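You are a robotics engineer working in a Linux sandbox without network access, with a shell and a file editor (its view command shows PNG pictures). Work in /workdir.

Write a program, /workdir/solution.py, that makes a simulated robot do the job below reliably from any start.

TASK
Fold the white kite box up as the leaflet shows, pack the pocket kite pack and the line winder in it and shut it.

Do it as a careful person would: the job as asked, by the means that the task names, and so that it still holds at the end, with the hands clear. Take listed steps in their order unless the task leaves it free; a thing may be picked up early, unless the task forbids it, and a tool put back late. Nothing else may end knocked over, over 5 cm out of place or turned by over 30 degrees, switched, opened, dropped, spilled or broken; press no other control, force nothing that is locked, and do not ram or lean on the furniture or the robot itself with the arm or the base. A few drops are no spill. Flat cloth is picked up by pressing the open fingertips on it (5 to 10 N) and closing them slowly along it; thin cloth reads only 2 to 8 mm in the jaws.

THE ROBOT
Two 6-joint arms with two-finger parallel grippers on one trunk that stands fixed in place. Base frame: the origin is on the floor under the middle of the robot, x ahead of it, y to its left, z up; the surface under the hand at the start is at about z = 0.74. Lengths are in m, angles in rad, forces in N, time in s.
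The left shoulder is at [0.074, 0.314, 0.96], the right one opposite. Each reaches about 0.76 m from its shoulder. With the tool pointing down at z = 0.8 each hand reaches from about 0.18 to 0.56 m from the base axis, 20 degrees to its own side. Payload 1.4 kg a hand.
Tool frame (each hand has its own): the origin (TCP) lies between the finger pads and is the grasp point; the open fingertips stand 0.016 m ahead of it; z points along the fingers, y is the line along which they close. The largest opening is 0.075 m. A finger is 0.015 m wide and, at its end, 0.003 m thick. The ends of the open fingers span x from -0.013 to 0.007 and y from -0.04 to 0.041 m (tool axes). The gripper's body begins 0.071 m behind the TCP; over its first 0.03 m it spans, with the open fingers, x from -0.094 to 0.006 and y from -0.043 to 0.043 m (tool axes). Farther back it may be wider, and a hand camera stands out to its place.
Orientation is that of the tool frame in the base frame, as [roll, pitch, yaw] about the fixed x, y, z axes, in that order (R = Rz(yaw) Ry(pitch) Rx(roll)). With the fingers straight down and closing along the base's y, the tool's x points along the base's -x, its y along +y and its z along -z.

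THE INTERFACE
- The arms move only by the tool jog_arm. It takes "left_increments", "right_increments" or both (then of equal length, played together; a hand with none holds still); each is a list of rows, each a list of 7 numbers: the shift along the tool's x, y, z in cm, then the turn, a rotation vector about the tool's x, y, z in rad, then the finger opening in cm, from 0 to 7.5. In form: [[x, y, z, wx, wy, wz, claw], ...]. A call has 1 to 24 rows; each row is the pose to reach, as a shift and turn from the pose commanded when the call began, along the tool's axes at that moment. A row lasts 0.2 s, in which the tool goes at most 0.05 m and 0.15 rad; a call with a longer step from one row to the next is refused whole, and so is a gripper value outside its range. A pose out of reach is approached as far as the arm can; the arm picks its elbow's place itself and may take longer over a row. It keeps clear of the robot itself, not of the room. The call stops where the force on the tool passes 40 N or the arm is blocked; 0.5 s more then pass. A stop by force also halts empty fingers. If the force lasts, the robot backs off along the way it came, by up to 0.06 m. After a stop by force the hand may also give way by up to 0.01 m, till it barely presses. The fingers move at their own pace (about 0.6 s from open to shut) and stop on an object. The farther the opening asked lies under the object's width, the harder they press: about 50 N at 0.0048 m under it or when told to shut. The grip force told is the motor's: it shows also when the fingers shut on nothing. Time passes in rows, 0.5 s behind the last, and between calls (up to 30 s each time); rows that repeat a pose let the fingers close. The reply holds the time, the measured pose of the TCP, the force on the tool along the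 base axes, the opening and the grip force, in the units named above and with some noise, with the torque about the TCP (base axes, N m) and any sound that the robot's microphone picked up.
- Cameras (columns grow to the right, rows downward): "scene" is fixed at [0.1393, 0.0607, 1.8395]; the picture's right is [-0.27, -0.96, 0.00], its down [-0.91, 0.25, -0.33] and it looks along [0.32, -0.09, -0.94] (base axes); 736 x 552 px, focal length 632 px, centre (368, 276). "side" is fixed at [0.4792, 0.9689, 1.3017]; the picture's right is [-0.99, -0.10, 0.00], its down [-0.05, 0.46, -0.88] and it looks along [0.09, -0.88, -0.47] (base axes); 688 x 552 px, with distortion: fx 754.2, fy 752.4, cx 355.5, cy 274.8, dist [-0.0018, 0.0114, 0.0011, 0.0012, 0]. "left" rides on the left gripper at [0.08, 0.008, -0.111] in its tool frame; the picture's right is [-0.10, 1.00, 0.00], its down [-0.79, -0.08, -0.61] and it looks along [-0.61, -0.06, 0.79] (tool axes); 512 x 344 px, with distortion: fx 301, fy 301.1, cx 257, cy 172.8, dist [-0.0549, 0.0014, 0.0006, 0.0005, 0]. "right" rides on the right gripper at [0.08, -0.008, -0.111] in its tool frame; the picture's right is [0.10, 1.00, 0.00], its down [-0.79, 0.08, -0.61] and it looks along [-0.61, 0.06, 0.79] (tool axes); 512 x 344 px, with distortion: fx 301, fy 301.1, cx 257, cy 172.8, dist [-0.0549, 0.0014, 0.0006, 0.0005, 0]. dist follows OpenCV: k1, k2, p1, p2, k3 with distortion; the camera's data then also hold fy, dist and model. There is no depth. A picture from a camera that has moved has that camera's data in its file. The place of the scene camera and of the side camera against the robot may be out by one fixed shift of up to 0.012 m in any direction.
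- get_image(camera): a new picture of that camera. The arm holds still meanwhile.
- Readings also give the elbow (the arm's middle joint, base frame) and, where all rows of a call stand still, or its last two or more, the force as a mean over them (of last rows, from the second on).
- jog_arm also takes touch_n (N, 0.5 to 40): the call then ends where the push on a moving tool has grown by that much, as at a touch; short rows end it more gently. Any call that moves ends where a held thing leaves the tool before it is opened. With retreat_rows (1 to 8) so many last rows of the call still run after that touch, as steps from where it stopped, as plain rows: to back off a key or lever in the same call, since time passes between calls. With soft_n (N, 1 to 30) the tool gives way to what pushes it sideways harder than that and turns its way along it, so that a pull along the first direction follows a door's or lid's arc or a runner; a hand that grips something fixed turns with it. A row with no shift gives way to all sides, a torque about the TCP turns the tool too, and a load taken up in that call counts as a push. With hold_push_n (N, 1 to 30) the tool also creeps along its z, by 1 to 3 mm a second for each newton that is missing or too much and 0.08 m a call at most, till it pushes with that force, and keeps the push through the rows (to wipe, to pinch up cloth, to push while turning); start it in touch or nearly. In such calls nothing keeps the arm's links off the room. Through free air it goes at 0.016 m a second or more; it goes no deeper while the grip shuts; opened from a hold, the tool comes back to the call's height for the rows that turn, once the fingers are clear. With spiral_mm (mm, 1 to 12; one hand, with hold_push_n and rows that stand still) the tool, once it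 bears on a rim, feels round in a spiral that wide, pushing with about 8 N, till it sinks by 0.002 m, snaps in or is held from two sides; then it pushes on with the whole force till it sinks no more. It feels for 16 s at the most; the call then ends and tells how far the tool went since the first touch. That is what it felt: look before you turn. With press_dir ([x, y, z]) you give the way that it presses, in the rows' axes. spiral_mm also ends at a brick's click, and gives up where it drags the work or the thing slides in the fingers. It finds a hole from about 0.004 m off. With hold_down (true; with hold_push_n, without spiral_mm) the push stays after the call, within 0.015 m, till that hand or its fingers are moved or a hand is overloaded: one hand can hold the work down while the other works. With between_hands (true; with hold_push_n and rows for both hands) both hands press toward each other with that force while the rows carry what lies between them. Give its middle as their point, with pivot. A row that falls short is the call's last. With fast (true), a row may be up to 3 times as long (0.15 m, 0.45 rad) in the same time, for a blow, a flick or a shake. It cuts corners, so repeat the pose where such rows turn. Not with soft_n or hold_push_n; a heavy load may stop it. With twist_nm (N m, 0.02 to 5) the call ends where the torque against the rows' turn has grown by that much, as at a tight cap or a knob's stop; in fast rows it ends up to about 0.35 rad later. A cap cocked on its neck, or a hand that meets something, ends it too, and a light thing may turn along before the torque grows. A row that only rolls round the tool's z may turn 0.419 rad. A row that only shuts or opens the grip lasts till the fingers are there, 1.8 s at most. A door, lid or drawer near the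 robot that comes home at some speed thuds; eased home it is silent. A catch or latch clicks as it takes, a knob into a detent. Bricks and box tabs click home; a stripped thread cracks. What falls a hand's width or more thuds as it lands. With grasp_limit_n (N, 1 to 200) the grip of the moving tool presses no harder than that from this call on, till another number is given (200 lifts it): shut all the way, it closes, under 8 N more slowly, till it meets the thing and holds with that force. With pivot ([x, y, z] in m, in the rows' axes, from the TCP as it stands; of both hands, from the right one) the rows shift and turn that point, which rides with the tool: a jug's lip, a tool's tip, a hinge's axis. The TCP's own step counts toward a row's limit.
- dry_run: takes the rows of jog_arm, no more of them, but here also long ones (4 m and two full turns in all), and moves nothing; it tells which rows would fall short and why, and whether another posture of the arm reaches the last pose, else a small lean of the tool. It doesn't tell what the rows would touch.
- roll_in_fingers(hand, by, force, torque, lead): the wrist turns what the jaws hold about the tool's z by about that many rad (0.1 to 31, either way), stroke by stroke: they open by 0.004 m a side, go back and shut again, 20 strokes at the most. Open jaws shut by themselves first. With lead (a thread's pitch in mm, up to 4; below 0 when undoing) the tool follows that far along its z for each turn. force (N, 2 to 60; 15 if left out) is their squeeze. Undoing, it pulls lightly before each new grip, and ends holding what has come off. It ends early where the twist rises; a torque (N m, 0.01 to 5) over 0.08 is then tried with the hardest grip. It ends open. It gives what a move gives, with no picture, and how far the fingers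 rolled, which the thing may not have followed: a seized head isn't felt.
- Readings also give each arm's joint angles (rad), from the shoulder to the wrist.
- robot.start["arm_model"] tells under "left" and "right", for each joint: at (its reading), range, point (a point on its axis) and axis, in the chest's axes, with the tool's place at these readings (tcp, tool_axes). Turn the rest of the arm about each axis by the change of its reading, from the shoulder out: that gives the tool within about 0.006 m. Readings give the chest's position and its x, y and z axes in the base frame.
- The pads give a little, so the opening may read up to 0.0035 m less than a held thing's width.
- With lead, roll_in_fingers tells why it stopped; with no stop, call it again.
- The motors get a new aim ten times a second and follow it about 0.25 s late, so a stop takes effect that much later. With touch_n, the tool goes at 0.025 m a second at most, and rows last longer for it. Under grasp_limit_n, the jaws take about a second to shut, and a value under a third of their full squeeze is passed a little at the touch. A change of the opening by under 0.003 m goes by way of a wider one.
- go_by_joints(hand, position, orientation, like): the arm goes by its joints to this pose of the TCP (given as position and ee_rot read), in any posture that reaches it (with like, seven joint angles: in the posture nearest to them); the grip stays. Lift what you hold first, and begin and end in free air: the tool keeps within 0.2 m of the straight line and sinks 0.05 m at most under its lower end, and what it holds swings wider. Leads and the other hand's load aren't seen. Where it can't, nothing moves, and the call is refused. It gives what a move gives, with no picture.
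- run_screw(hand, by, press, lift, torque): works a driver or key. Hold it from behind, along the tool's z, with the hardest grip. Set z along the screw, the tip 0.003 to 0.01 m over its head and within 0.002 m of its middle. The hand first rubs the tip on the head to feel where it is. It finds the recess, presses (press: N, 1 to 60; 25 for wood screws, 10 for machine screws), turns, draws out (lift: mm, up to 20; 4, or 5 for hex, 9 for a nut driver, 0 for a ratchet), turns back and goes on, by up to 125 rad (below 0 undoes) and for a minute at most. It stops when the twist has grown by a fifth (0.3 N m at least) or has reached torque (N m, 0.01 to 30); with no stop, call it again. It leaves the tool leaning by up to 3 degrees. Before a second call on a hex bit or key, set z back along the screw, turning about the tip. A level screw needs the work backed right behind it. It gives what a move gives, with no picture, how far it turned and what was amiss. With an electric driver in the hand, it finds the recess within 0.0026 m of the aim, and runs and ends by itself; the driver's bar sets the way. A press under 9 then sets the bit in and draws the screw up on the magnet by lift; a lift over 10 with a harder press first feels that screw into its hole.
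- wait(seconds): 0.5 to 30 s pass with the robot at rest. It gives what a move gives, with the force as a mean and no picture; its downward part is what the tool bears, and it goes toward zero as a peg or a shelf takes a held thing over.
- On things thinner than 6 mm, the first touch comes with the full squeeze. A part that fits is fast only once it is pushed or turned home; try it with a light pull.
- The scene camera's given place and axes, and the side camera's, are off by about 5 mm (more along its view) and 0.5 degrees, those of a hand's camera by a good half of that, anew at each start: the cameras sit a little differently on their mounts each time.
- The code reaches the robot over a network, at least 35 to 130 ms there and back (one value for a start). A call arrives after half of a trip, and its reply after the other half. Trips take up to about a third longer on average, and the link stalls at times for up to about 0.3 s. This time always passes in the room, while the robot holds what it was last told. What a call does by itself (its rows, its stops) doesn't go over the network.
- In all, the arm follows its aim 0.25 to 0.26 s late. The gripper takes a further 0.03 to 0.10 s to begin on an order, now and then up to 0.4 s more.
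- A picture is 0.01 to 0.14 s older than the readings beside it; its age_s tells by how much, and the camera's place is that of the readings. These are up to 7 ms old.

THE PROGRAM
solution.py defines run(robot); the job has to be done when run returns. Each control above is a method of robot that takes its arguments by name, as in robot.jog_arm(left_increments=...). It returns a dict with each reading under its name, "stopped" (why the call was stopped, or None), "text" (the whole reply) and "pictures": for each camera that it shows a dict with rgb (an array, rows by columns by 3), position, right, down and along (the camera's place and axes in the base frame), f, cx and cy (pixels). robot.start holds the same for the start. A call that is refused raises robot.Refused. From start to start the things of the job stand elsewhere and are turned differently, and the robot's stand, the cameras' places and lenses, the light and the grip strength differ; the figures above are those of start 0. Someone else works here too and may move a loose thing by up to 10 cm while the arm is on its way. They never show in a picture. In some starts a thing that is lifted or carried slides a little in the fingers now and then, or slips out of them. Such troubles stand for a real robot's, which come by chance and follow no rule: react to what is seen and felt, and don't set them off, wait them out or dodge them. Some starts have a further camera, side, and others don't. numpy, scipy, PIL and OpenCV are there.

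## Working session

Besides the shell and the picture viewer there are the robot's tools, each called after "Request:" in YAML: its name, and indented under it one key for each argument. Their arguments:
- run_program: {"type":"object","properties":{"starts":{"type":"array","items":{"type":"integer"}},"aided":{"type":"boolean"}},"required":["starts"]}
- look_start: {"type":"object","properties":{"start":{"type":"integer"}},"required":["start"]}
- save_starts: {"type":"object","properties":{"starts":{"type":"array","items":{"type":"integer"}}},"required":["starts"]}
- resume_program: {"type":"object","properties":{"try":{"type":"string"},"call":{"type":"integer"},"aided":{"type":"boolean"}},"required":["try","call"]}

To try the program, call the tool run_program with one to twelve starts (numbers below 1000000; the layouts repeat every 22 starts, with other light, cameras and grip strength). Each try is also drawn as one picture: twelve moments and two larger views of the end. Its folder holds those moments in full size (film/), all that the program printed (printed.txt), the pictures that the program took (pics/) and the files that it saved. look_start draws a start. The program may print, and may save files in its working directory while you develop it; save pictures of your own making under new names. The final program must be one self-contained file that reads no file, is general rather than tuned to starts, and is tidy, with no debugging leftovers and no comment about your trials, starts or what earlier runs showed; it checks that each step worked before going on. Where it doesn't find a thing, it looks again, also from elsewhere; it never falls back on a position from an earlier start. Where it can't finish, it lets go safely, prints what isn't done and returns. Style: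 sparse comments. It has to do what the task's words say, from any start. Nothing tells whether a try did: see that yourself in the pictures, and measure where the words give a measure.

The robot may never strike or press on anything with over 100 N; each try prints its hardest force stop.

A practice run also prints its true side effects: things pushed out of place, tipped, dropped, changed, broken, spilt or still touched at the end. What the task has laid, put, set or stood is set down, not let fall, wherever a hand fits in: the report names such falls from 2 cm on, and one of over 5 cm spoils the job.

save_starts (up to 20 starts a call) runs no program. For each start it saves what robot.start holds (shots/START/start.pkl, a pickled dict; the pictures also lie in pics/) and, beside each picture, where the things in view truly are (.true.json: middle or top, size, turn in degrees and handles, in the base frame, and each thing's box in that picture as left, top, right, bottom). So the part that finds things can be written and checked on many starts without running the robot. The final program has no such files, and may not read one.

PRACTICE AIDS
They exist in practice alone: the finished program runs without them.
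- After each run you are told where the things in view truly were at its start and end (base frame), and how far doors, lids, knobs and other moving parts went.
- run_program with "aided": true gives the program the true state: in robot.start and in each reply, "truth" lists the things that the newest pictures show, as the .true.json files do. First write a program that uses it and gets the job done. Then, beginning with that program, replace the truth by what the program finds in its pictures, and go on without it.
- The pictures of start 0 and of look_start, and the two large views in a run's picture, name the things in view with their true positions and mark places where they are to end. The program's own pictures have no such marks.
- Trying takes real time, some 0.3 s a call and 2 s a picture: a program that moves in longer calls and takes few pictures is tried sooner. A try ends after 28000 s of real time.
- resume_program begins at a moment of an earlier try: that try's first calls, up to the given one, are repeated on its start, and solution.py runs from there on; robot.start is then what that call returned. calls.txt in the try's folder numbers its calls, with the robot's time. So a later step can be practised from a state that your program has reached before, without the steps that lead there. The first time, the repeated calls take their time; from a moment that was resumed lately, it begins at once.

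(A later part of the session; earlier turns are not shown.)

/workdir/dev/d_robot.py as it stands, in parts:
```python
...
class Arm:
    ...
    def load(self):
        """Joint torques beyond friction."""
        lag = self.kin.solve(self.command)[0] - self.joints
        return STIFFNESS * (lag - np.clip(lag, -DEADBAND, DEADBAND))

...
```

View /workdir/runs/087_start305/film.png

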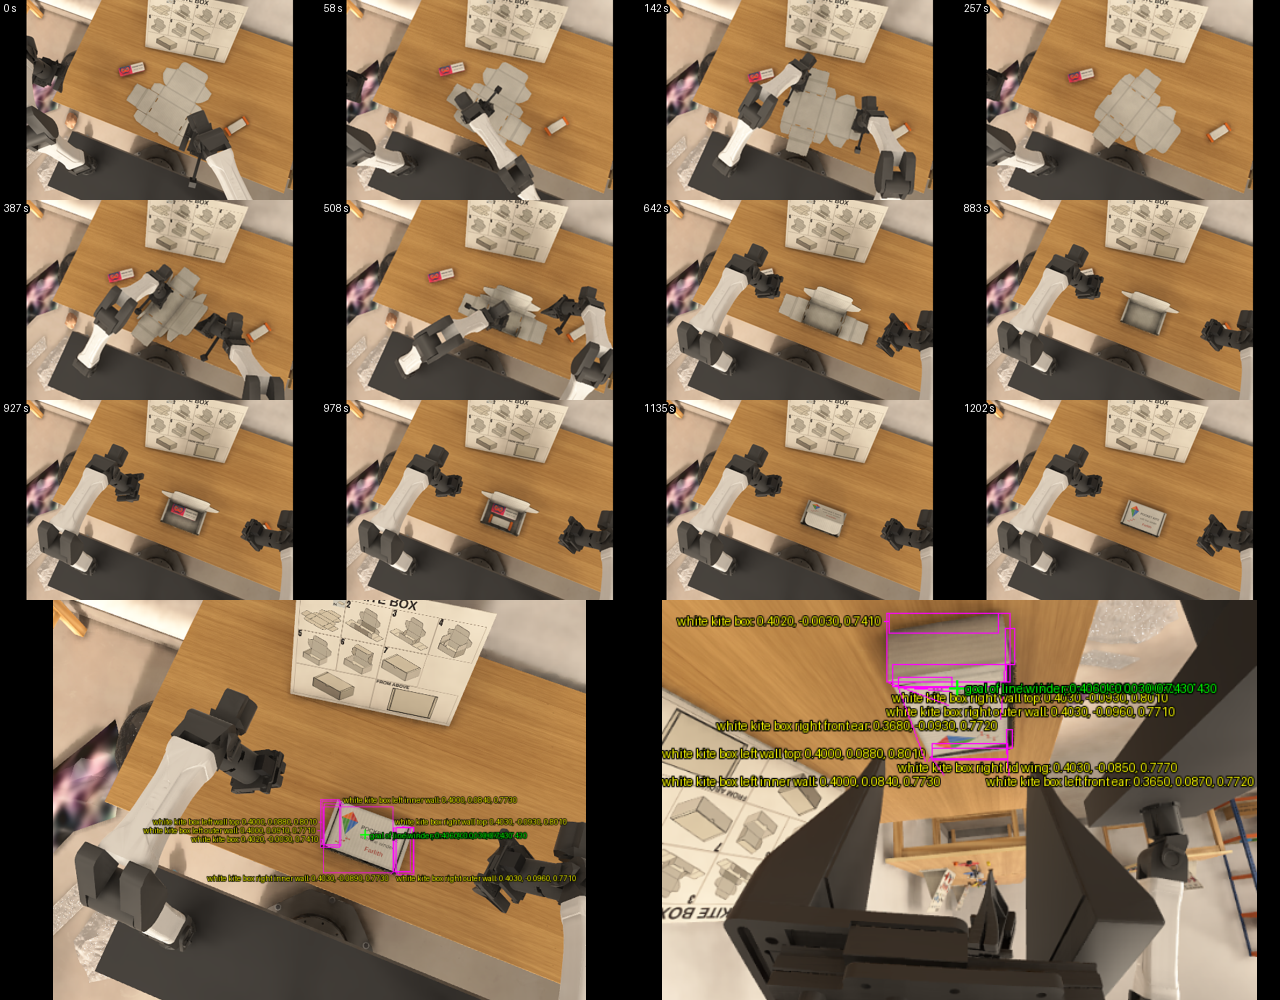

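Request:
run_program:
  starts: [312,313,314,315,316,317,318,319,320,321]

```text
start 312: the program ran to its end; ended at 1247 s after 588 calls; force stops 0; side effects: none; picture: runs/088_start312/film.png
truly, at the start (base frame, m): white kite box middle [0.513, 0.078, 0.741], turned 20.0 degrees; pocket kite pack middle [0.412, 0.502, 0.749], turned 44.0 degrees; white kite box inside top [0.511, 0.081, 0.743], turned 20.0 degrees; line winder middle [0.557, -0.159, 0.748], turned 125.0 degrees; white kite box tuck flap middle [0.426, 0.313, 0.741], turned to -0.0 degrees (shut 90.0, open 0.0); white kite box left lid wing middle [0.356, 0.203, 0.741], turned to 0.0 degrees (shut 90.0, open 0.0); white kite box lid middle [0.454, 0.238, 0.741], turned to -0.0 degrees (shut 90.0, open 0.0)
truly, at the end (base frame, m): white kite box middle [0.389, -0.003, 0.741], turned -91.0 degrees; pocket kite pack middle [0.42, -0.002, 0.752], turned -91.0 degrees; white kite box inside top [0.393, -0.003, 0.743], turned -91.0 degrees; line winder middle [0.365, -0.001, 0.751], turned -92.0 degrees; white kite box right wall top middle [0.387, -0.093, 0.801], turned to 80.6 degrees (shut 90.0, open 0.0); white kite box left wall top middle [0.39, 0.087, 0.801], turned to 80.0 degrees (shut 90.0, open 0.0); white kite box right outer wall middle [0.387, -0.097, 0.771], turned to 89.6 degrees (shut 90.0, open 0.0); white kite box left outer wall middle [0.39, 0.09, 0.771], turned to 89.6 degrees (shut 90.0, open 0.0); white kite box left front ear middle [0.357, 0.088, 0.771], turned to 89.5 degrees (shut 90.0, open 0.0); white kite box right inner wall middle [0.387, -0.089, 0.773], turned to 98.6 degrees (shut 90.0, open 0.0); white kite box right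 lid wing middle [0.387, -0.084, 0.777], turned to 93.0 degrees (shut 90.0, open 0.0); white kite box left inner wall middle [0.39, 0.083, 0.773], turned to 99.1 degrees (shut 90.0, open 0.0); white kite box right front ear middle [0.354, -0.092, 0.771], turned to 89.5 degrees (shut 90.0, open 0.0); white kite box left lid wing middle [0.391, 0.078, 0.777], turned to 93.2 degrees (shut 90.0, open 0.0); white kite box right back ear middle [0.418, -0.094, 0.769], turned to 89.5 degrees (shut 90.0, open 0.0); white kite box left back ear middle [0.421, 0.086, 0.769], turned to 89.5 degrees (shut 90.0, open 0.0)
truly, parts that move: white kite box tuck flap turns from 90 (shut) to 0 (open) degrees: -0 at the start, -5.2 to 120.4 on the way, 88.4 at the end; white kite box left lid wing turns from 90 (shut) to 0 (open) degrees: 0 at the start, -0.4 to 162.8 on the way, 93.2 at the end; white kite box lid turns from 90 (shut) to 0 (open) degrees: -0 at the start, -38.7 to 91.1 on the way, 91 at the end; white kite box back wall turns from 90 (shut) to 0 (open) degrees: -0 at the start, -0.2 to 138.9 on the way, 91.3 at the end; white kite box right lid wing turns from 90 (shut) to 0 (open) degrees: 0 at the start, 0 to 162.3 on the way, 93 at the end; white kite box left back ear turns from 90 (shut) to 0 (open) degrees: 0 at the start, -1.2 to 148 on the way, 89.5 at the end; white kite box right back ear turns from 90 (shut) to 0 (open) degrees: 0 at the start, -6.4 to 150.2 on the way, 89.5 at the end; white kite box left outer wall turns from 90 (shut) to 0 (open) degrees: -0 at the start, -0.2 to 90.4 on the way, 89.6 at the end
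The box is folded, packed and shut.

start 313: the program ran to its end; ended at 1248 s after 581 calls; force stops 0; side effects: none; picture: runs/088_start313/film.png
truly, at the start (base frame, m): white kite box middle [0.469, -0.062, 0.741], turned 14.0 degrees; pocket kite pack middle [0.368, 0.363, 0.749], turned -12.0 degrees; white kite box inside top [0.468, -0.059, 0.743], turned 14.0 degrees; line winder middle [0.439, -0.333, 0.748], turned -47.0 degrees; white kite box left inner wall middle [0.286, -0.108, 0.741], turned to 0.0 degrees (shut 90.0, open 0.0); white kite box left wall top middle [0.318, -0.101, 0.741], turned to 0.0 degrees (shut 90.0, open 0.0); white kite box left outer wall middle [0.35, -0.092, 0.741], turned to -0.0 degrees (shut 90.0, open 0.0); white kite box left back ear middle [0.337, -0.008, 0.741], turned to 0.0 degrees (shut 90.0, open 0.0); white kite box left front ear middle [0.378, -0.173, 0.741], turned to -0.0 degrees (shut 90.0, open 0.0); white kite box left lid wing middle [0.326, 0.078, 0.741], turned to 0.0 degrees (shut 90.0, open 0.0); white kite box back wall middle [0.448, 0.021, 0.741], turned to -0.0 degrees (shut 90.0, open 0.0); white kite box front wall middle [0.49, -0.146, 0.741], turned to 0.0 degrees (shut 90.0, open 0.0); white kite box lid middle [0.427, 0.103, 0.741], turned to -0.0 degrees (shut 90.0, open 0.0); white kite box tuck flap middle [0.407, 0.181, 0.741], turned to -0.0 degrees (shut 90.0, open 0.0); white kite box right back ear middle [0.56, 0.048, 0.741], turned to 0.0 degrees (shut 90.0, open 0.0); white kite box right outer wall middle [0.588, -0.032, 0.741], turned to -0.0 degrees (shut 90.0, open 0.0)
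truly, at the end (base frame, m): white kite box middle [0.4, 0.005, 0.741], turned -90.0 degrees; pocket kite pack middle [0.424, 0.007, 0.752], turned -89.0 degrees; white kite box inside top [0.404, 0.005, 0.743], turned -90.0 degrees; line winder middle [0.373, 0.009, 0.751], turned 87.0 degrees; white kite box left wall top middle [0.401, 0.095, 0.801], turned to 80.6 degrees (shut 90.0, open 0.0); white kite box right wall top middle [0.399, -0.085, 0.801], turned to 82.1 degrees (shut 90.0, open 0.0); white kite box left outer wall middle [0.401, 0.099, 0.771], turned to 89.6 degrees (shut 90.0, open 0.0); white kite box left front ear middle [0.367, 0.096, 0.771], turned to 89.5 degrees (shut 90.0, open 0.0); white kite box left lid wing middle [0.401, 0.088, 0.777], turned to 89.2 degrees (shut 90.0, open 0.0); white kite box left inner wall middle [0.401, 0.092, 0.773], turned to 98.6 degrees (shut 90.0, open 0.0); white kite box left back ear middle [0.431, 0.095, 0.769], turned to 89.5 degrees (shut 90.0, open 0.0); white kite box right outer wall middle [0.399, -0.088, 0.771], turned to 89.6 degrees (shut 90.0, open 0.0); white kite box right front ear middle [0.366, -0.085, 0.771], turned to 89.5 degrees (shut 90.0, open 0.0); white kite box right lid wing middle [0.4, -0.077, 0.777], turned to 89.4 degrees (shut 90.0, open 0.0); white kite box right inner wall middle [0.399, -0.081, 0.772], turned to 97.2 degrees (shut 90.0, open 0.0); white kite box right back ear middle [0.43, -0.085, 0.769], turned to 89.5 degrees (shut 90.0, open 0.0)
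truly, parts that move: white kite box left inner wall turns from 90 (shut) to 0 (open) degrees: 0 at the start, -0.3 to 109.4 on the way, 98.6 at the end; white kite box left wall top turns from 90 (shut) to 0 (open) degrees: 0 at the start, -1.6 to 98.2 on the way, 80.6 at the end; white kite box left outer wall turns from 90 (shut) to 0 (open) degrees: -0 at the start, -0.1 to 90.4 on the way, 89.6 at the end; white kite box left back ear turns from 90 (shut) to 0 (open) degrees: 0 at the start, -5.6 to 149.1 on the way, 89.5 at the end; white kite box left front ear turns from 90 (shut) to 0 (open) degrees: -0 at the start, -28.5 to 151.5 on the way, 89.5 at the end; white kite box left lid wing turns from 90 (shut) to 0 (open) degrees: 0 at the start, -0.3 to 156.1 on the way, 89.2 at the end; white kite box back wall turns from 90 (shut) to 0 (open) degrees: -0 at the start, -0 to 138.4 on the way, 91.3 at the end; white kite box front wall turns from 90 (shut) to 0 (open) degrees: 0 at the start, 0 to 148.8 on the way, 86 at the end
The box is folded, packed and shut.

start 314: the program ran to its end; ended at 1233 s after 571 calls; force stops 0; side effects: none; picture: runs/088_start314/film.png
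truly, at the start (base frame, m): white kite box middle [0.448, -0.01, 0.741], turned -98.0 degrees; pocket kite pack middle [0.464, 0.352, 0.749], turned 8.0 degrees; white kite box inside top [0.452, -0.01, 0.743], turned -98.0 degrees; line winder middle [0.512, -0.401, 0.748], turned -127.0 degrees; white kite box left front ear middle [0.38, 0.116, 0.741], turned to -0.0 degrees (shut 90.0, open 0.0); white kite box front wall middle [0.363, 0.002, 0.741], turned to 0.0 degrees (shut 90.0, open 0.0); white kite box left outer wall middle [0.465, 0.112, 0.741], turned to -0.0 degrees (shut 90.0, open 0.0); white kite box left wall top middle [0.47, 0.144, 0.741], turned to 0.0 degrees (shut 90.0, open 0.0); white kite box left inner wall middle [0.475, 0.176, 0.741], turned to 0.0 degrees (shut 90.0, open 0.0); white kite box right front ear middle [0.348, -0.111, 0.741], turned to -0.0 degrees (shut 90.0, open 0.0); white kite box left back ear middle [0.548, 0.092, 0.741], turned to 0.0 degrees (shut 90.0, open 0.0); white kite box back wall middle [0.533, -0.022, 0.741], turned to -0.0 degrees (shut 90.0, open 0.0); white kite box right outer wall middle [0.43, -0.132, 0.741], turned to -0.0 degrees (shut 90.0, open 0.0); white kite box right wall top middle [0.426, -0.164, 0.741], turned to 0.0 degrees (shut 90.0, open 0.0); white kite box left lid wing middle [0.632, 0.068, 0.741], turned to 0.0 degrees (shut 90.0, open 0.0); white kite box right back ear middle [0.515, -0.136, 0.741], turned to 0.0 degrees (shut 90.0, open 0.0)
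truly, at the end (base frame, m): white kite box middle [0.403, 0.002, 0.741], turned -88.0 degrees; pocket kite pack middle [0.434, 0.007, 0.752], turned -88.0 degrees; white kite box inside top [0.407, 0.002, 0.743], turned -88.0 degrees; line winder middle [0.377, 0.006, 0.751], turned -89.0 degrees; white kite box right wall top middle [0.406, -0.088, 0.801], turned to 82.3 degrees (shut 90.0, open 0.0); white kite box left wall top middle [0.4, 0.092, 0.801], turned to 80.5 degrees (shut 90.0, open 0.0); white kite box right outer wall middle [0.406, -0.091, 0.771], turned to 89.6 degrees (shut 90.0, open 0.0); white kite box right front ear middle [0.371, -0.089, 0.772], turned to 89.5 degrees (shut 90.0, open 0.0); white kite box left outer wall middle [0.4, 0.096, 0.771], turned to 89.6 degrees (shut 90.0, open 0.0); white kite box right lid wing middle [0.406, -0.08, 0.777], turned to 90.4 degrees (shut 90.0, open 0.0); white kite box right inner wall middle [0.405, -0.084, 0.772], turned to 96.9 degrees (shut 90.0, open 0.0); white kite box left front ear middle [0.365, 0.091, 0.772], turned to 89.5 degrees (shut 90.0, open 0.0); white kite box left inner wall middle [0.4, 0.089, 0.773], turned to 98.7 degrees (shut 90.0, open 0.0); white kite box left lid wing middle [0.401, 0.083, 0.777], turned to 94.4 degrees (shut 90.0, open 0.0); white kite box left back ear middle [0.431, 0.093, 0.769], turned to 89.5 degrees (shut 90.0, open 0.0); white kite box right back ear middle [0.436, -0.087, 0.769], turned to 89.5 degrees (shut 90.0, open 0.0)
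truly, parts that move: white kite box left front ear turns from 90 (shut) to 0 (open) degrees: -0 at the start, -31.7 to 150.3 on the way, 89.5 at the end; white kite box front wall turns from 90 (shut) to 0 (open) degrees: 0 at the start, 0 to 149.6 on the way, 83.5 at the end; white kite box left outer wall turns from 90 (shut) to 0 (open) degrees: -0 at the start, -0.2 to 90.4 on the way, 89.6 at the end; white kite box left wall top turns from 90 (shut) to 0 (open) degrees: 0 at the start, -1.6 to 98.4 on the way, 80.5 at the end; white kite box left inner wall turns from 90 (shut) to 0 (open) degrees: 0 at the start, 0 to 109.4 on the way, 98.7 at the end; white kite box right front ear turns from 90 (shut) to 0 (open) degrees: -0 at the start, -31.7 to 150.1 on the way, 89.5 at the end; white kite box left back ear turns from 90 (shut) to 0 (open) degrees: 0 at the start, -1.3 to 150.6 on the way, 89.5 at the end; white kite box back wall turns from 90 (shut) to 0 (open) degrees: -0 at the start, -0.2 to 138.6 on the way, 91.3 at the end
The box is folded, packed and shut.

start 315: the program ran to its end; ended at 1273 s after 589 calls; force stops 0; side effects: none; picture: runs/088_start315/film.png
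truly, at the start (base frame, m): white kite box middle [0.418, 0.08, 0.741], turned -43.0 degrees; pocket kite pack middle [0.583, 0.446, 0.749], turned 68.0 degrees; white kite box inside top [0.421, 0.083, 0.743], turned -43.0 degrees; line winder middle [0.431, -0.178, 0.748], turned -129.0 degrees; white kite box left wall top middle [0.304, 0.186, 0.741], turned to -0.0 degrees (shut 90.0, open 0.0); white kite box left inner wall middle [0.281, 0.208, 0.741], turned to 0.0 degrees (shut 90.0, open 0.0); white kite box left outer wall middle [0.328, 0.164, 0.741], turned to -0.0 degrees (shut 90.0, open 0.0); white kite box left back ear middle [0.392, 0.22, 0.741], turned to 0.0 degrees (shut 90.0, open 0.0); white kite box left front ear middle [0.277, 0.096, 0.741], turned to -0.0 degrees (shut 90.0, open 0.0); white kite box left lid wing middle [0.459, 0.276, 0.741], turned to 0.0 degrees (shut 90.0, open 0.0); white kite box back wall middle [0.477, 0.143, 0.741], turned to -0.0 degrees (shut 90.0, open 0.0); white kite box front wall middle [0.36, 0.017, 0.741], turned to 0.0 degrees (shut 90.0, open 0.0); white kite box lid middle [0.535, 0.205, 0.741], turned to -0.0 degrees (shut 90.0, open 0.0); white kite box tuck flap middle [0.59, 0.264, 0.741], turned to -0.0 degrees (shut 90.0, open 0.0); white kite box right back ear middle [0.56, 0.064, 0.741], turned to 0.0 degrees (shut 90.0, open 0.0); white kite box right outer wall middle [0.508, -0.004, 0.741], turned to -0.0 degrees (shut 90.0, open 0.0)
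truly, at the end (base frame, m): white kite box middle [0.403, -0.001, 0.741], turned -88.0 degrees; pocket kite pack middle [0.434, 0.001, 0.752], turned -88.0 degrees; white kite box inside top [0.407, -0.001, 0.743], turned -88.0 degrees; line winder middle [0.379, 0.0, 0.751], turned -88.0 degrees; white kite box right wall top middle [0.407, -0.092, 0.801], turned to 81.9 degrees (shut 90.0, open 0.0); white kite box left wall top middle [0.399, 0.089, 0.801], turned to 79.9 degrees (shut 90.0, open 0.0); white kite box right front ear middle [0.372, -0.093, 0.772], turned to 89.5 degrees (shut 90.0, open 0.0); white kite box right outer wall middle [0.407, -0.095, 0.771], turned to 89.6 degrees (shut 90.0, open 0.0); white kite box left outer wall middle [0.399, 0.092, 0.771], turned to 89.6 degrees (shut 90.0, open 0.0); white kite box right inner wall middle [0.407, -0.088, 0.772], turned to 97.4 degrees (shut 90.0, open 0.0); white kite box right lid wing middle [0.407, -0.082, 0.777], turned to 94.4 degrees (shut 90.0, open 0.0); white kite box left front ear middle [0.364, 0.087, 0.772], turned to 89.5 degrees (shut 90.0, open 0.0); white kite box left inner wall middle [0.399, 0.085, 0.773], turned to 99.3 degrees (shut 90.0, open 0.0); white kite box left lid wing middle [0.4, 0.08, 0.777], turned to 92.2 degrees (shut 90.0, open 0.0); white kite box right back ear middle [0.438, -0.09, 0.769], turned to 89.5 degrees (shut 90.0, open 0.0); white kite box left back ear middle [0.43, 0.09, 0.769], turned to 89.5 degrees (shut 90.0, open 0.0)
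truly, parts that move: white kite box left wall top turns from 90 (shut) to 0 (open) degrees: -0 at the start, -1.2 to 98.1 on the way, 79.9 at the end; white kite box left inner wall turns from 90 (shut) to 0 (open) degrees: 0 at the start, -0.1 to 110.4 on the way, 99.3 at the end; white kite box left outer wall turns from 90 (shut) to 0 (open) degrees: -0 at the start, -0.2 to 90.4 on the way, 89.6 at the end; white kite box left back ear turns from 90 (shut) to 0 (open) degrees: 0 at the start, -6.1 to 148.6 on the way, 89.5 at the end; white kite box left front ear turns from 90 (shut) to 0 (open) degrees: -0 at the start, -30.3 to 151.6 on the way, 89.5 at the end; white kite box left lid wing turns from 90 (shut) to 0 (open) degrees: 0 at the start, -0.1 to 160.9 on the way, 92.2 at the end; white kite box back wall turns from 90 (shut) to 0 (open) degrees: -0 at the start, -0.3 to 138.7 on the way, 91.3 at the end; white kite box front wall turns from 90 (shut) to 0 (open) degrees: 0 at the start, 0 to 149.2 on the way, 83.6 at the end
The box is folded, packed and shut.

start 316: the program ran to its end; ended at 1217 s after 567 calls; force stops 0; side effects: none; picture: runs/088_start316/film.png
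truly, at the start (base frame, m): white kite box middle [0.46, -0.092, 0.741], turned -180.0 degrees; pocket kite pack middle [0.373, 0.3, 0.749], turned 114.0 degrees; white kite box inside top [0.46, -0.096, 0.743], turned -180.0 degrees; line winder middle [0.396, -0.495, 0.748], turned -19.0 degrees; white kite box right front ear middle [0.345, -0.008, 0.741], turned to -0.0 degrees (shut 90.0, open 0.0); white kite box right inner wall middle [0.272, -0.094, 0.741], turned to -0.0 degrees (shut 90.0, open 0.0); white kite box right wall top middle [0.304, -0.093, 0.741], turned to -0.0 degrees (shut 90.0, open 0.0); white kite box right outer wall middle [0.337, -0.093, 0.741], turned to -0.0 degrees (shut 90.0, open 0.0); white kite box front wall middle [0.459, -0.006, 0.741], turned to 0.0 degrees (shut 90.0, open 0.0); white kite box right back ear middle [0.346, -0.178, 0.741], turned to 0.0 degrees (shut 90.0, open 0.0); white kite box back wall middle [0.461, -0.178, 0.741], turned to -0.0 degrees (shut 90.0, open 0.0); white kite box tuck flap middle [0.462, -0.343, 0.741], turned to -0.0 degrees (shut 90.0, open 0.0); white kite box right lid wing middle [0.358, -0.264, 0.741], turned to 0.0 degrees (shut 90.0, open 0.0); white kite box left front ear middle [0.574, -0.007, 0.741], turned to -0.0 degrees (shut 90.0, open 0.0); white kite box left outer wall middle [0.583, -0.091, 0.741], turned to -0.0 degrees (shut 90.0, open 0.0); white kite box lid middle [0.461, -0.263, 0.741], turned to -0.0 degrees (shut 90.0, open 0.0)
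truly, at the end (base frame, m): white kite box middle [0.396, 0.002, 0.741], turned -89.0 degrees; pocket kite pack middle [0.428, 0.004, 0.752], turned -89.0 degrees; white kite box inside top [0.4, 0.002, 0.743], turned -89.0 degrees; line winder middle [0.373, 0.002, 0.751], turned 90.0 degrees; white kite box left wall top middle [0.395, 0.092, 0.801], turned to 80.1 degrees (shut 90.0, open 0.0); white kite box right wall top middle [0.397, -0.088, 0.801], turned to 80.4 degrees (shut 90.0, open 0.0); white kite box left outer wall middle [0.395, 0.096, 0.771], turned to 89.6 degrees (shut 90.0, open 0.0); white kite box left front ear middle [0.36, 0.092, 0.772], turned to 89.5 degrees (shut 90.0, open 0.0); white kite box left lid wing middle [0.396, 0.084, 0.777], turned to 90.1 degrees (shut 90.0, open 0.0); white kite box left inner wall middle [0.395, 0.089, 0.773], turned to 99.1 degrees (shut 90.0, open 0.0); white kite box right outer wall middle [0.397, -0.091, 0.771], turned to 89.6 degrees (shut 90.0, open 0.0); white kite box right front ear middle [0.362, -0.088, 0.772], turned to 89.5 degrees (shut 90.0, open 0.0); white kite box right inner wall middle [0.397, -0.084, 0.773], turned to 98.8 degrees (shut 90.0, open 0.0); white kite box right lid wing middle [0.397, -0.079, 0.777], turned to 91.6 degrees (shut 90.0, open 0.0); white kite box left back ear middle [0.426, 0.093, 0.769], turned to 89.5 degrees (shut 90.0, open 0.0); white kite box right back ear middle [0.428, -0.087, 0.769], turned to 89.5 degrees (shut 90.0, open 0.0)
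truly, parts that move: white kite box right front ear turns from 90 (shut) to 0 (open) degrees: -0 at the start, -29 to 150.8 on the way, 89.5 at the end; white kite box right inner wall turns from 90 (shut) to 0 (open) degrees: -0 at the start, -0.4 to 109.6 on the way, 98.8 at the end; white kite box right wall top turns from 90 (shut) to 0 (open) degrees: -0 at the start, -1.6 to 98.8 on the way, 80.4 at the end; white kite box right outer wall turns from 90 (shut) to 0 (open) degrees: -0 at the start, -0.2 to 90.4 on the way, 89.6 at the end; white kite box front wall turns from 90 (shut) to 0 (open) degrees: 0 at the start, -0.2 to 148.9 on the way, 83.4 at the end; white kite box right back ear turns from 90 (shut) to 0 (open) degrees: 0 at the start, -5.8 to 150.7 on the way, 89.5 at the end; white kite box back wall turns from 90 (shut) to 0 (open) degrees: -0 at the start, -0.1 to 138.5 on the way, 91.3 at the end; white kite box tuck flap turns from 90 (shut) to 0 (open) degrees: -0 at the start, -5.6 to 120.7 on the way, 88.3 at the end
The box is folded, packed and shut.

start 317: the program ran to its end; ended at 1193 s after 582 calls; force stops 0; side effects: none; picture: runs/088_start317/film.png
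truly, at the start (base frame, m): white kite box middle [0.503, 0.064, 0.741], turned 177.0 degrees; pocket kite pack middle [0.536, 0.404, 0.749], turned -58.0 degrees; white kite box inside top [0.503, 0.06, 0.743], turned 177.0 degrees; line winder middle [0.378, -0.269, 0.748], turned -20.0 degrees; white kite box right lid wing middle [0.392, -0.102, 0.741], turned to 0.0 degrees (shut 90.0, open 0.0); white kite box right back ear middle [0.385, -0.015, 0.741], turned to 0.0 degrees (shut 90.0, open 0.0); white kite box right inner wall middle [0.315, 0.073, 0.741], turned to 0.0 degrees (shut 90.0, open 0.0); white kite box right wall top middle [0.348, 0.071, 0.741], turned to 0.0 degrees (shut 90.0, open 0.0); white kite box right outer wall middle [0.38, 0.07, 0.741], turned to -0.0 degrees (shut 90.0, open 0.0); white kite box lid middle [0.495, -0.106, 0.741], turned to -0.0 degrees (shut 90.0, open 0.0); white kite box back wall middle [0.499, -0.022, 0.741], turned to -0.0 degrees (shut 90.0, open 0.0); white kite box tuck flap middle [0.492, -0.187, 0.741], turned to -0.0 degrees (shut 90.0, open 0.0); white kite box right front ear middle [0.393, 0.154, 0.741], turned to -0.0 degrees (shut 90.0, open 0.0); white kite box front wall middle [0.507, 0.15, 0.741], turned to 0.0 degrees (shut 90.0, open 0.0); white kite box left lid wing middle [0.599, -0.112, 0.741], turned to 0.0 degrees (shut 90.0, open 0.0); white kite box left back ear middle [0.614, -0.026, 0.741], turned to 0.0 degrees (shut 90.0, open 0.0)
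truly, at the end (base frame, m): white kite box middle [0.403, -0.002, 0.741], turned -91.0 degrees; pocket kite pack middle [0.434, 0.0, 0.752], turned -91.0 degrees; white kite box inside top [0.407, -0.002, 0.743], turned -91.0 degrees; line winder middle [0.378, 0.003, 0.751], turned 88.0 degrees; white kite box right wall top middle [0.401, -0.092, 0.801], turned to 81.7 degrees (shut 90.0, open 0.0); white kite box left wall top middle [0.405, 0.089, 0.801], turned to 80.6 degrees (shut 90.0, open 0.0); white kite box right outer wall middle [0.401, -0.095, 0.771], turned to 89.6 degrees (shut 90.0, open 0.0); white kite box right front ear middle [0.366, -0.091, 0.772], turned to 89.5 degrees (shut 90.0, open 0.0); white kite box right lid wing middle [0.402, -0.083, 0.777], turned to 91.6 degrees (shut 90.0, open 0.0); white kite box right inner wall middle [0.401, -0.088, 0.772], turned to 97.5 degrees (shut 90.0, open 0.0); white kite box left outer wall middle [0.405, 0.092, 0.771], turned to 89.6 degrees (shut 90.0, open 0.0); white kite box left front ear middle [0.37, 0.089, 0.772], turned to 89.5 degrees (shut 90.0, open 0.0); white kite box right back ear middle [0.432, -0.092, 0.769], turned to 89.5 degrees (shut 90.0, open 0.0); white kite box left inner wall middle [0.404, 0.085, 0.773], turned to 98.6 degrees (shut 90.0, open 0.0); white kite box left lid wing middle [0.405, 0.079, 0.777], turned to 94.3 degrees (shut 90.0, open 0.0); white kite box left back ear middle [0.435, 0.088, 0.769], turned to 89.5 degrees (shut 90.0, open 0.0)
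truly, parts that move: white kite box right lid wing turns from 90 (shut) to 0 (open) degrees: 0 at the start, 0 to 160.2 on the way, 91.6 at the end; white kite box right back ear turns from 90 (shut) to 0 (open) degrees: 0 at the start, -6 to 148.5 on the way, 89.5 at the end; white kite box right inner wall turns from 90 (shut) to 0 (open) degrees: 0 at the start, -0.2 to 110.3 on the way, 97.5 at the end; white kite box right wall top turns from 90 (shut) to 0 (open) degrees: 0 at the start, -1.2 to 98.2 on the way, 81.7 at the end; white kite box right outer wall turns from 90 (shut) to 0 (open) degrees: -0 at the start, -0.2 to 90 on the way, 89.6 at the end; white kite box lid turns from 90 (shut) to 0 (open) degrees: -0 at the start, -39.3 to 91.3 on the way, 91.2 at the end; white kite box back wall turns from 90 (shut) to 0 (open) degrees: -0 at the start, -0.2 to 138.7 on the way, 91.2 at the end; white kite box tuck flap turns from 90 (shut) to 0 (open) degrees: -0 at the start, -4.4 to 118.8 on the way, 88.2 at the end
The box is folded, packed and shut.

start 318: the program ran to its end; ended at 1232 s after 583 calls; force stops 0; side effects: none; picture: runs/088_start318/film.png
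truly, at the start (base frame, m): white kite box middle [0.371, 0.007, 0.741], turned -63.0 degrees; pocket kite pack middle [0.413, 0.308, 0.749], turned 164.0 degrees; white kite box inside top [0.374, 0.008, 0.743], turned -63.0 degrees; line winder middle [0.348, -0.284, 0.748], turned 105.0 degrees; white kite box right front ear middle [0.349, -0.134, 0.741], turned to -0.0 degrees (shut 90.0, open 0.0); white kite box front wall middle [0.295, -0.033, 0.741], turned to 0.0 degrees (shut 90.0, open 0.0); white kite box right outer wall middle [0.427, -0.103, 0.741], turned to -0.0 degrees (shut 90.0, open 0.0); white kite box right wall top middle [0.443, -0.132, 0.741], turned to 0.0 degrees (shut 90.0, open 0.0); white kite box right inner wall middle [0.457, -0.16, 0.741], turned to 0.0 degrees (shut 90.0, open 0.0); white kite box left front ear middle [0.243, 0.07, 0.741], turned to -0.0 degrees (shut 90.0, open 0.0); white kite box left outer wall middle [0.314, 0.116, 0.741], turned to -0.0 degrees (shut 90.0, open 0.0); white kite box left wall top middle [0.299, 0.145, 0.741], turned to 0.0 degrees (shut 90.0, open 0.0); white kite box left inner wall middle [0.284, 0.174, 0.741], turned to 0.0 degrees (shut 90.0, open 0.0); white kite box right back ear middle [0.499, -0.056, 0.741], turned to 0.0 degrees (shut 90.0, open 0.0); white kite box back wall middle [0.447, 0.046, 0.741], turned to -0.0 degrees (shut 90.0, open 0.0); white kite box left back ear middle [0.393, 0.148, 0.741], turned to 0.0 degrees (shut 90.0, open 0.0)
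truly, at the end (base frame, m): white kite box middle [0.399, -0.001, 0.741], turned -89.0 degrees; pocket kite pack middle [0.431, 0.0, 0.752], turned 91.0 degrees; white kite box inside top [0.403, -0.001, 0.743], turned -89.0 degrees; line winder middle [0.376, -0.002, 0.751], turned -89.0 degrees; white kite box right wall top middle [0.401, -0.092, 0.801], turned to 81.8 degrees (shut 90.0, open 0.0); white kite box left wall top middle [0.398, 0.089, 0.801], turned to 80.2 degrees (shut 90.0, open 0.0); white kite box right outer wall middle [0.401, -0.095, 0.771], turned to 89.6 degrees (shut 90.0, open 0.0); white kite box right front ear middle [0.366, -0.092, 0.772], turned to 89.5 degrees (shut 90.0, open 0.0); white kite box left outer wall middle [0.398, 0.092, 0.771], turned to 89.6 degrees (shut 90.0, open 0.0); white kite box right inner wall middle [0.401, -0.088, 0.772], turned to 97.4 degrees (shut 90.0, open 0.0); white kite box right lid wing middle [0.401, -0.082, 0.777], turned to 92.9 degrees (shut 90.0, open 0.0); white kite box left front ear middle [0.363, 0.088, 0.772], turned to 89.5 degrees (shut 90.0, open 0.0); white kite box left inner wall middle [0.398, 0.085, 0.773], turned to 99.0 degrees (shut 90.0, open 0.0); white kite box left lid wing middle [0.398, 0.079, 0.777], turned to 94.1 degrees (shut 90.0, open 0.0); white kite box right back ear middle [0.432, -0.091, 0.769], turned to 89.5 degrees (shut 90.0, open 0.0); white kite box left back ear middle [0.429, 0.089, 0.769], turned to 89.5 degrees (shut 90.0, open 0.0)
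truly, parts that move: white kite box right front ear turns from 90 (shut) to 0 (open) degrees: -0 at the start, -29.5 to 148.5 on the way, 89.5 at the end; white kite box front wall turns from 90 (shut) to 0 (open) degrees: 0 at the start, 0 to 149.1 on the way, 83.5 at the end; white kite box right outer wall turns from 90 (shut) to 0 (open) degrees: -0 at the start, -0.2 to 90.4 on the way, 89.6 at the end; white kite box right wall top turns from 90 (shut) to 0 (open) degrees: 0 at the start, -1.4 to 98.4 on the way, 81.8 at the end; white kite box right inner wall turns from 90 (shut) to 0 (open) degrees: 0 at the start, -0.6 to 106.9 on the way, 97.4 at the end; white kite box left front ear turns from 90 (shut) to 0 (open) degrees: -0 at the start, -29.5 to 150.7 on the way, 89.5 at the end; white kite box left outer wall turns from 90 (shut) to 0 (open) degrees: -0 at the start, -0.2 to 90.5 on the way, 89.6 at the end; white kite box left wall top turns from 90 (shut) to 0 (open) degrees: 0 at the start, -0.9 to 98.2 on the way, 80.2 at the end
The box is folded, packed and shut.

start 319: the program ran to its end; ended at 1268 s after 616 calls; force stops 0; side effects: none; picture: runs/088_start319/film.png
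truly, at the start (base frame, m): white kite box middle [0.427, 0.127, 0.741], turned -88.0 degrees; pocket kite pack middle [0.482, 0.465, 0.749], turned -140.0 degrees; white kite box inside top [0.431, 0.127, 0.743], turned -88.0 degrees; line winder middle [0.51, -0.203, 0.748], turned 90.0 degrees; white kite box left inner wall middle [0.419, 0.315, 0.741], turned to 0.0 degrees (shut 90.0, open 0.0); white kite box left front ear middle [0.338, 0.238, 0.741], turned to -0.0 degrees (shut 90.0, open 0.0); white kite box left wall top middle [0.421, 0.282, 0.741], turned to 0.0 degrees (shut 90.0, open 0.0); white kite box left outer wall middle [0.422, 0.25, 0.741], turned to -0.0 degrees (shut 90.0, open 0.0); white kite box right inner wall middle [0.435, -0.061, 0.741], turned to 0.0 degrees (shut 90.0, open 0.0); white kite box right wall top middle [0.434, -0.029, 0.741], turned to 0.0 degrees (shut 90.0, open 0.0)
truly, at the end (base frame, m): white kite box middle [0.403, -0.005, 0.741], turned -92.0 degrees; pocket kite pack middle [0.434, -0.004, 0.752], turned 88.0 degrees; white kite box inside top [0.407, -0.005, 0.743], turned -92.0 degrees; line winder middle [0.379, -0.002, 0.751], turned 88.0 degrees; white kite box right wall top middle [0.4, -0.095, 0.801], turned to 80.6 degrees (shut 90.0, open 0.0); white kite box left wall top middle [0.406, 0.086, 0.801], turned to 80.3 degrees (shut 90.0, open 0.0); white kite box right outer wall middle [0.4, -0.098, 0.771], turned to 89.6 degrees (shut 90.0, open 0.0); white kite box right front ear middle [0.366, -0.094, 0.772], turned to 89.5 degrees (shut 90.0, open 0.0); white kite box right inner wall middle [0.4, -0.091, 0.773], turned to 98.6 degrees (shut 90.0, open 0.0); white kite box right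 lid wing middle [0.401, -0.086, 0.777], turned to 92.1 degrees (shut 90.0, open 0.0); white kite box right back ear middle [0.431, -0.096, 0.769], turned to 89.5 degrees (shut 90.0, open 0.0); white kite box left outer wall middle [0.406, 0.089, 0.771], turned to 89.6 degrees (shut 90.0, open 0.0); white kite box left front ear middle [0.371, 0.087, 0.772], turned to 89.5 degrees (shut 90.0, open 0.0); white kite box left lid wing middle [0.406, 0.077, 0.777], turned to 90.6 degrees (shut 90.0, open 0.0); white kite box left inner wall middle [0.406, 0.082, 0.773], turned to 98.9 degrees (shut 90.0, open 0.0); white kite box left back ear middle [0.437, 0.085, 0.769], turned to 89.5 degrees (shut 90.0, open 0.0)
truly, parts that move: white kite box left inner wall turns from 90 (shut) to 0 (open) degrees: 0 at the start, -0.4 to 109.5 on the way, 98.9 at the end; white kite box left front ear turns from 90 (shut) to 0 (open) degrees: -0 at the start, -28.3 to 149.5 on the way, 89.5 at the end; white kite box left wall top turns from 90 (shut) to 0 (open) degrees: 0 at the start, -1.2 to 98.7 on the way, 80.3 at the end; white kite box left outer wall turns from 90 (shut) to 0 (open) degrees: -0 at the start, -0.2 to 90.4 on the way, 89.6 at the end; white kite box right inner wall turns from 90 (shut) to 0 (open) degrees: 0 at the start, -0.4 to 109.8 on the way, 98.6 at the end; white kite box right wall top turns from 90 (shut) to 0 (open) degrees: 0 at the start, -2.6 to 98.1 on the way, 80.6 at the end; white kite box left back ear turns from 90 (shut) to 0 (open) degrees: 0 at the start, -6.6 to 148.9 on the way, 89.5 at the end; white kite box back wall turns from 90 (shut) to 0 (open) degrees: -0 at the start, -0.1 to 139.1 on the way, 91.3 at the end
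The box is folded, packed and shut.

start 320: the program ran to its end; ended at 1236 s after 588 calls; force stops 0; side effects: none; picture: runs/088_start320/film.png
truly, at the start (base frame, m): white kite box middle [0.419, 0.295, 0.741], turned -152.0 degrees; pocket kite pack middle [0.415, 0.524, 0.749], turned 44.0 degrees; white kite box inside top [0.421, 0.291, 0.743], turned -152.0 degrees; line winder middle [0.345, -0.173, 0.748], turned 155.0 degrees; white kite box front wall middle [0.378, 0.37, 0.741], turned to 0.0 degrees (shut 90.0, open 0.0); white kite box right front ear middle [0.278, 0.315, 0.741], turned to -0.0 degrees (shut 90.0, open 0.0); white kite box left front ear middle [0.48, 0.424, 0.741], turned to -0.0 degrees (shut 90.0, open 0.0); white kite box right outer wall middle [0.311, 0.236, 0.741], turned to -0.0 degrees (shut 90.0, open 0.0); white kite box right wall top middle [0.282, 0.221, 0.741], turned to 0.0 degrees (shut 90.0, open 0.0); white kite box left outer wall middle [0.527, 0.353, 0.741], turned to -0.0 degrees (shut 90.0, open 0.0); white kite box right inner wall middle [0.253, 0.206, 0.741], turned to 0.0 degrees (shut 90.0, open 0.0); white kite box left wall top middle [0.556, 0.369, 0.741], turned to 0.0 degrees (shut 90.0, open 0.0); white kite box back wall middle [0.46, 0.219, 0.741], turned to -0.0 degrees (shut 90.0, open 0.0); white kite box right back ear middle [0.358, 0.166, 0.741], turned to 0.0 degrees (shut 90.0, open 0.0); white kite box left inner wall middle [0.585, 0.384, 0.741], turned to 0.0 degrees (shut 90.0, open 0.0); white kite box left back ear middle [0.56, 0.275, 0.741], turned to 0.0 degrees (shut 90.0, open 0.0)
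truly, at the end (base frame, m): white kite box middle [0.401, -0.015, 0.741], turned -88.0 degrees; pocket kite pack middle [0.432, -0.011, 0.752], turned -89.0 degrees; white kite box inside top [0.405, -0.015, 0.743], turned -88.0 degrees; line winder middle [0.376, -0.012, 0.751], turned -90.0 degrees; white kite box right wall top middle [0.404, -0.105, 0.801], turned to 80.8 degrees (shut 90.0, open 0.0); white kite box left wall top middle [0.398, 0.075, 0.801], turned to 80.6 degrees (shut 90.0, open 0.0); white kite box right outer wall middle [0.404, -0.109, 0.771], turned to 89.6 degrees (shut 90.0, open 0.0); white kite box right front ear middle [0.371, -0.106, 0.77], turned to 89.5 degrees (shut 90.0, open 0.0); white kite box right inner wall middle [0.404, -0.101, 0.773], turned to 98.4 degrees (shut 90.0, open 0.0); white kite box right lid wing middle [0.404, -0.096, 0.777], turned to 93.1 degrees (shut 90.0, open 0.0); white kite box right back ear middle [0.435, -0.104, 0.769], turned to 89.5 degrees (shut 90.0, open 0.0); white kite box left outer wall middle [0.398, 0.078, 0.771], turned to 89.6 degrees (shut 90.0, open 0.0); white kite box left lid wing middle [0.399, 0.066, 0.777], turned to 91.2 degrees (shut 90.0, open 0.0); white kite box left inner wall middle [0.398, 0.071, 0.773], turned to 98.6 degrees (shut 90.0, open 0.0); white kite box left front ear middle [0.365, 0.074, 0.77], turned to 89.5 degrees (shut 90.0, open 0.0); white kite box left back ear middle [0.429, 0.076, 0.769], turned to 89.5 degrees (shut 90.0, open 0.0)
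truly, parts that move: white kite box front wall turns from 90 (shut) to 0 (open) degrees: 0 at the start, 0 to 148.7 on the way, 88.1 at the end; white kite box right front ear turns from 90 (shut) to 0 (open) degrees: -0 at the start, -28.3 to 152.3 on the way, 89.5 at the end; white kite box left front ear turns from 90 (shut) to 0 (open) degrees: -0 at the start, -28.3 to 151.3 on the way, 89.5 at the end; white kite box right outer wall turns from 90 (shut) to 0 (open) degrees: -0 at the start, -0.2 to 90.5 on the way, 89.6 at the end; white kite box right wall top turns from 90 (shut) to 0 (open) degrees: 0 at the start, -1.6 to 98 on the way, 80.8 at the end; white kite box left outer wall turns from 90 (shut) to 0 (open) degrees: -0 at the start, -0.2 to 90.4 on the way, 89.6 at the end; white kite box right inner wall turns from 90 (shut) to 0 (open) degrees: 0 at the start, -0.2 to 108.9 on the way, 98.4 at the end; white kite box left wall top turns from 90 (shut) to 0 (open) degrees: 0 at the start, -1.6 to 98.7 on the way, 80.6 at the end
The box is folded, packed and shut.

start 321: the program ran to its end; ended at 1156 s after 552 calls; force stops 0; side effects: none; picture: runs/088_start321/film.png
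truly, at the start (base frame, m): white kite box middle [0.485, 0.025, 0.741], turned 130.0 degrees; pocket kite pack middle [0.427, 0.367, 0.749], turned -148.0 degrees; white kite box inside top [0.482, 0.022, 0.743], turned 130.0 degrees; line winder middle [0.558, -0.254, 0.748], turned 64.0 degrees; white kite box tuck flap middle [0.294, -0.138, 0.741], turned to -0.0 degrees (shut 90.0, open 0.0); white kite box left lid wing middle [0.422, -0.165, 0.741], turned to 0.0 degrees (shut 90.0, open 0.0); white kite box right inner wall middle [0.363, 0.168, 0.741], turned to 0.0 degrees (shut 90.0, open 0.0)
truly, at the end (base frame, m): white kite box middle [0.399, 0.003, 0.741], turned -89.0 degrees; pocket kite pack middle [0.431, 0.005, 0.752], turned 91.0 degrees; white kite box inside top [0.403, 0.003, 0.743], turned -89.0 degrees; line winder middle [0.375, 0.004, 0.751], turned 90.0 degrees; white kite box right wall top middle [0.401, -0.087, 0.801], turned to 82.1 degrees (shut 90.0, open 0.0); white kite box left wall top middle [0.397, 0.093, 0.801], turned to 80.9 degrees (shut 90.0, open 0.0); white kite box right outer wall middle [0.401, -0.091, 0.771], turned to 89.6 degrees (shut 90.0, open 0.0); white kite box left outer wall middle [0.397, 0.096, 0.771], turned to 89.6 degrees (shut 90.0, open 0.0); white kite box right front ear middle [0.366, -0.088, 0.772], turned to 89.5 degrees (shut 90.0, open 0.0); white kite box right lid wing middle [0.401, -0.078, 0.777], turned to 92.1 degrees (shut 90.0, open 0.0); white kite box right inner wall middle [0.401, -0.084, 0.772], turned to 97.1 degrees (shut 90.0, open 0.0); white kite box left lid wing middle [0.398, 0.085, 0.777], turned to 89.6 degrees (shut 90.0, open 0.0); white kite box left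 front ear middle [0.363, 0.092, 0.772], turned to 89.5 degrees (shut 90.0, open 0.0); white kite box left inner wall middle [0.398, 0.089, 0.773], turned to 98.3 degrees (shut 90.0, open 0.0); white kite box right back ear middle [0.432, -0.087, 0.769], turned to 89.5 degrees (shut 90.0, open 0.0); white kite box left back ear middle [0.428, 0.093, 0.769], turned to 89.5 degrees (shut 90.0, open 0.0)
truly, parts that move: white kite box tuck flap turns from 90 (shut) to 0 (open) degrees: -0 at the start, -3.9 to 119.2 on the way, 88.4 at the end; white kite box left lid wing turns from 90 (shut) to 0 (open) degrees: 0 at the start, 0 to 156.8 on the way, 89.6 at the end; white kite box right inner wall turns from 90 (shut) to 0 (open) degrees: 0 at the start, -0.1 to 107.7 on the way, 97.1 at the end; white kite box right front ear turns from 90 (shut) to 0 (open) degrees: -0 at the start, -28.9 to 149.8 on the way, 89.5 at the end; white kite box right wall top turns from 90 (shut) to 0 (open) degrees: 0 at the start, -1.7 to 98.3 on the way, 82.1 at the end; white kite box right outer wall turns from 90 (shut) to 0 (open) degrees: -0 at the start, -0.2 to 90.4 on the way, 89.6 at the end; white kite box front wall turns from 90 (shut) to 0 (open) degrees: 0 at the start, 0 to 149 on the way, 83.5 at the end; white kite box right back ear turns from 90 (shut) to 0 (open) degrees: 0 at the start, -5.6 to 147.7 on the way, 89.5 at the end
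The box is folded, packed and shut.
```

```bash
cd /workdir; for s in 320 321; do ls runs/088_start$s/pics/*.png | tail -3; ls runs/088_start$s/film | tail -4; done
python3 - <<'E'
import cv2,glob,json,numpy as np
rows=[]
for s,c in ((320,(0.401,-0.015)),(313,(0.400,0.005)),(321,(0.399,0.003))):
    t=[]
    for f in sorted(glob.glob(f'/workdir/runs/088_start{s}/pics/*.png'))[-3:]:
        im=cv2.imread(f); d=json.load(open(f[:-4]+'.json'))
        p=np.array([c[0]-0.02,c[1],0.78])-np.array(d['position']); z=p@np.array(d['along'])
        u=d['cx']+d['f']*(p@np.array(d['right']))/z; v=d['cy']+d['f']*(p@np.array(d['down']))/z
        r=d['f']*0.14/z; k=210/r
        t.append(cv2.warpAffine(im,np.array([[k,0,210-k*u],[0,k,210-k*v]]),(420,420),flags=cv2.INTER_CUBIC))
    row=np.hstack(t); cv2.putText(row,str(s),(5,25),0,0.8,(0,255,0),2); rows.append(row)
cv2.imwrite('/workdir/v/end.png',np.vstack(rows))
E
```

```text
runs/088_start320/pics/629_scene.png
runs/088_start320/pics/630_left.png
runs/088_start320/pics/631_right.png
08_950s.png
09_1062s.png
10_1165s.png
11_1236s.png
runs/088_start321/pics/593_scene.png
runs/088_start321/pics/594_left.png
runs/088_start321/pics/595_right.png
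08_897s.png
09_996s.png
10_1091s.png
11_1156s.png
```

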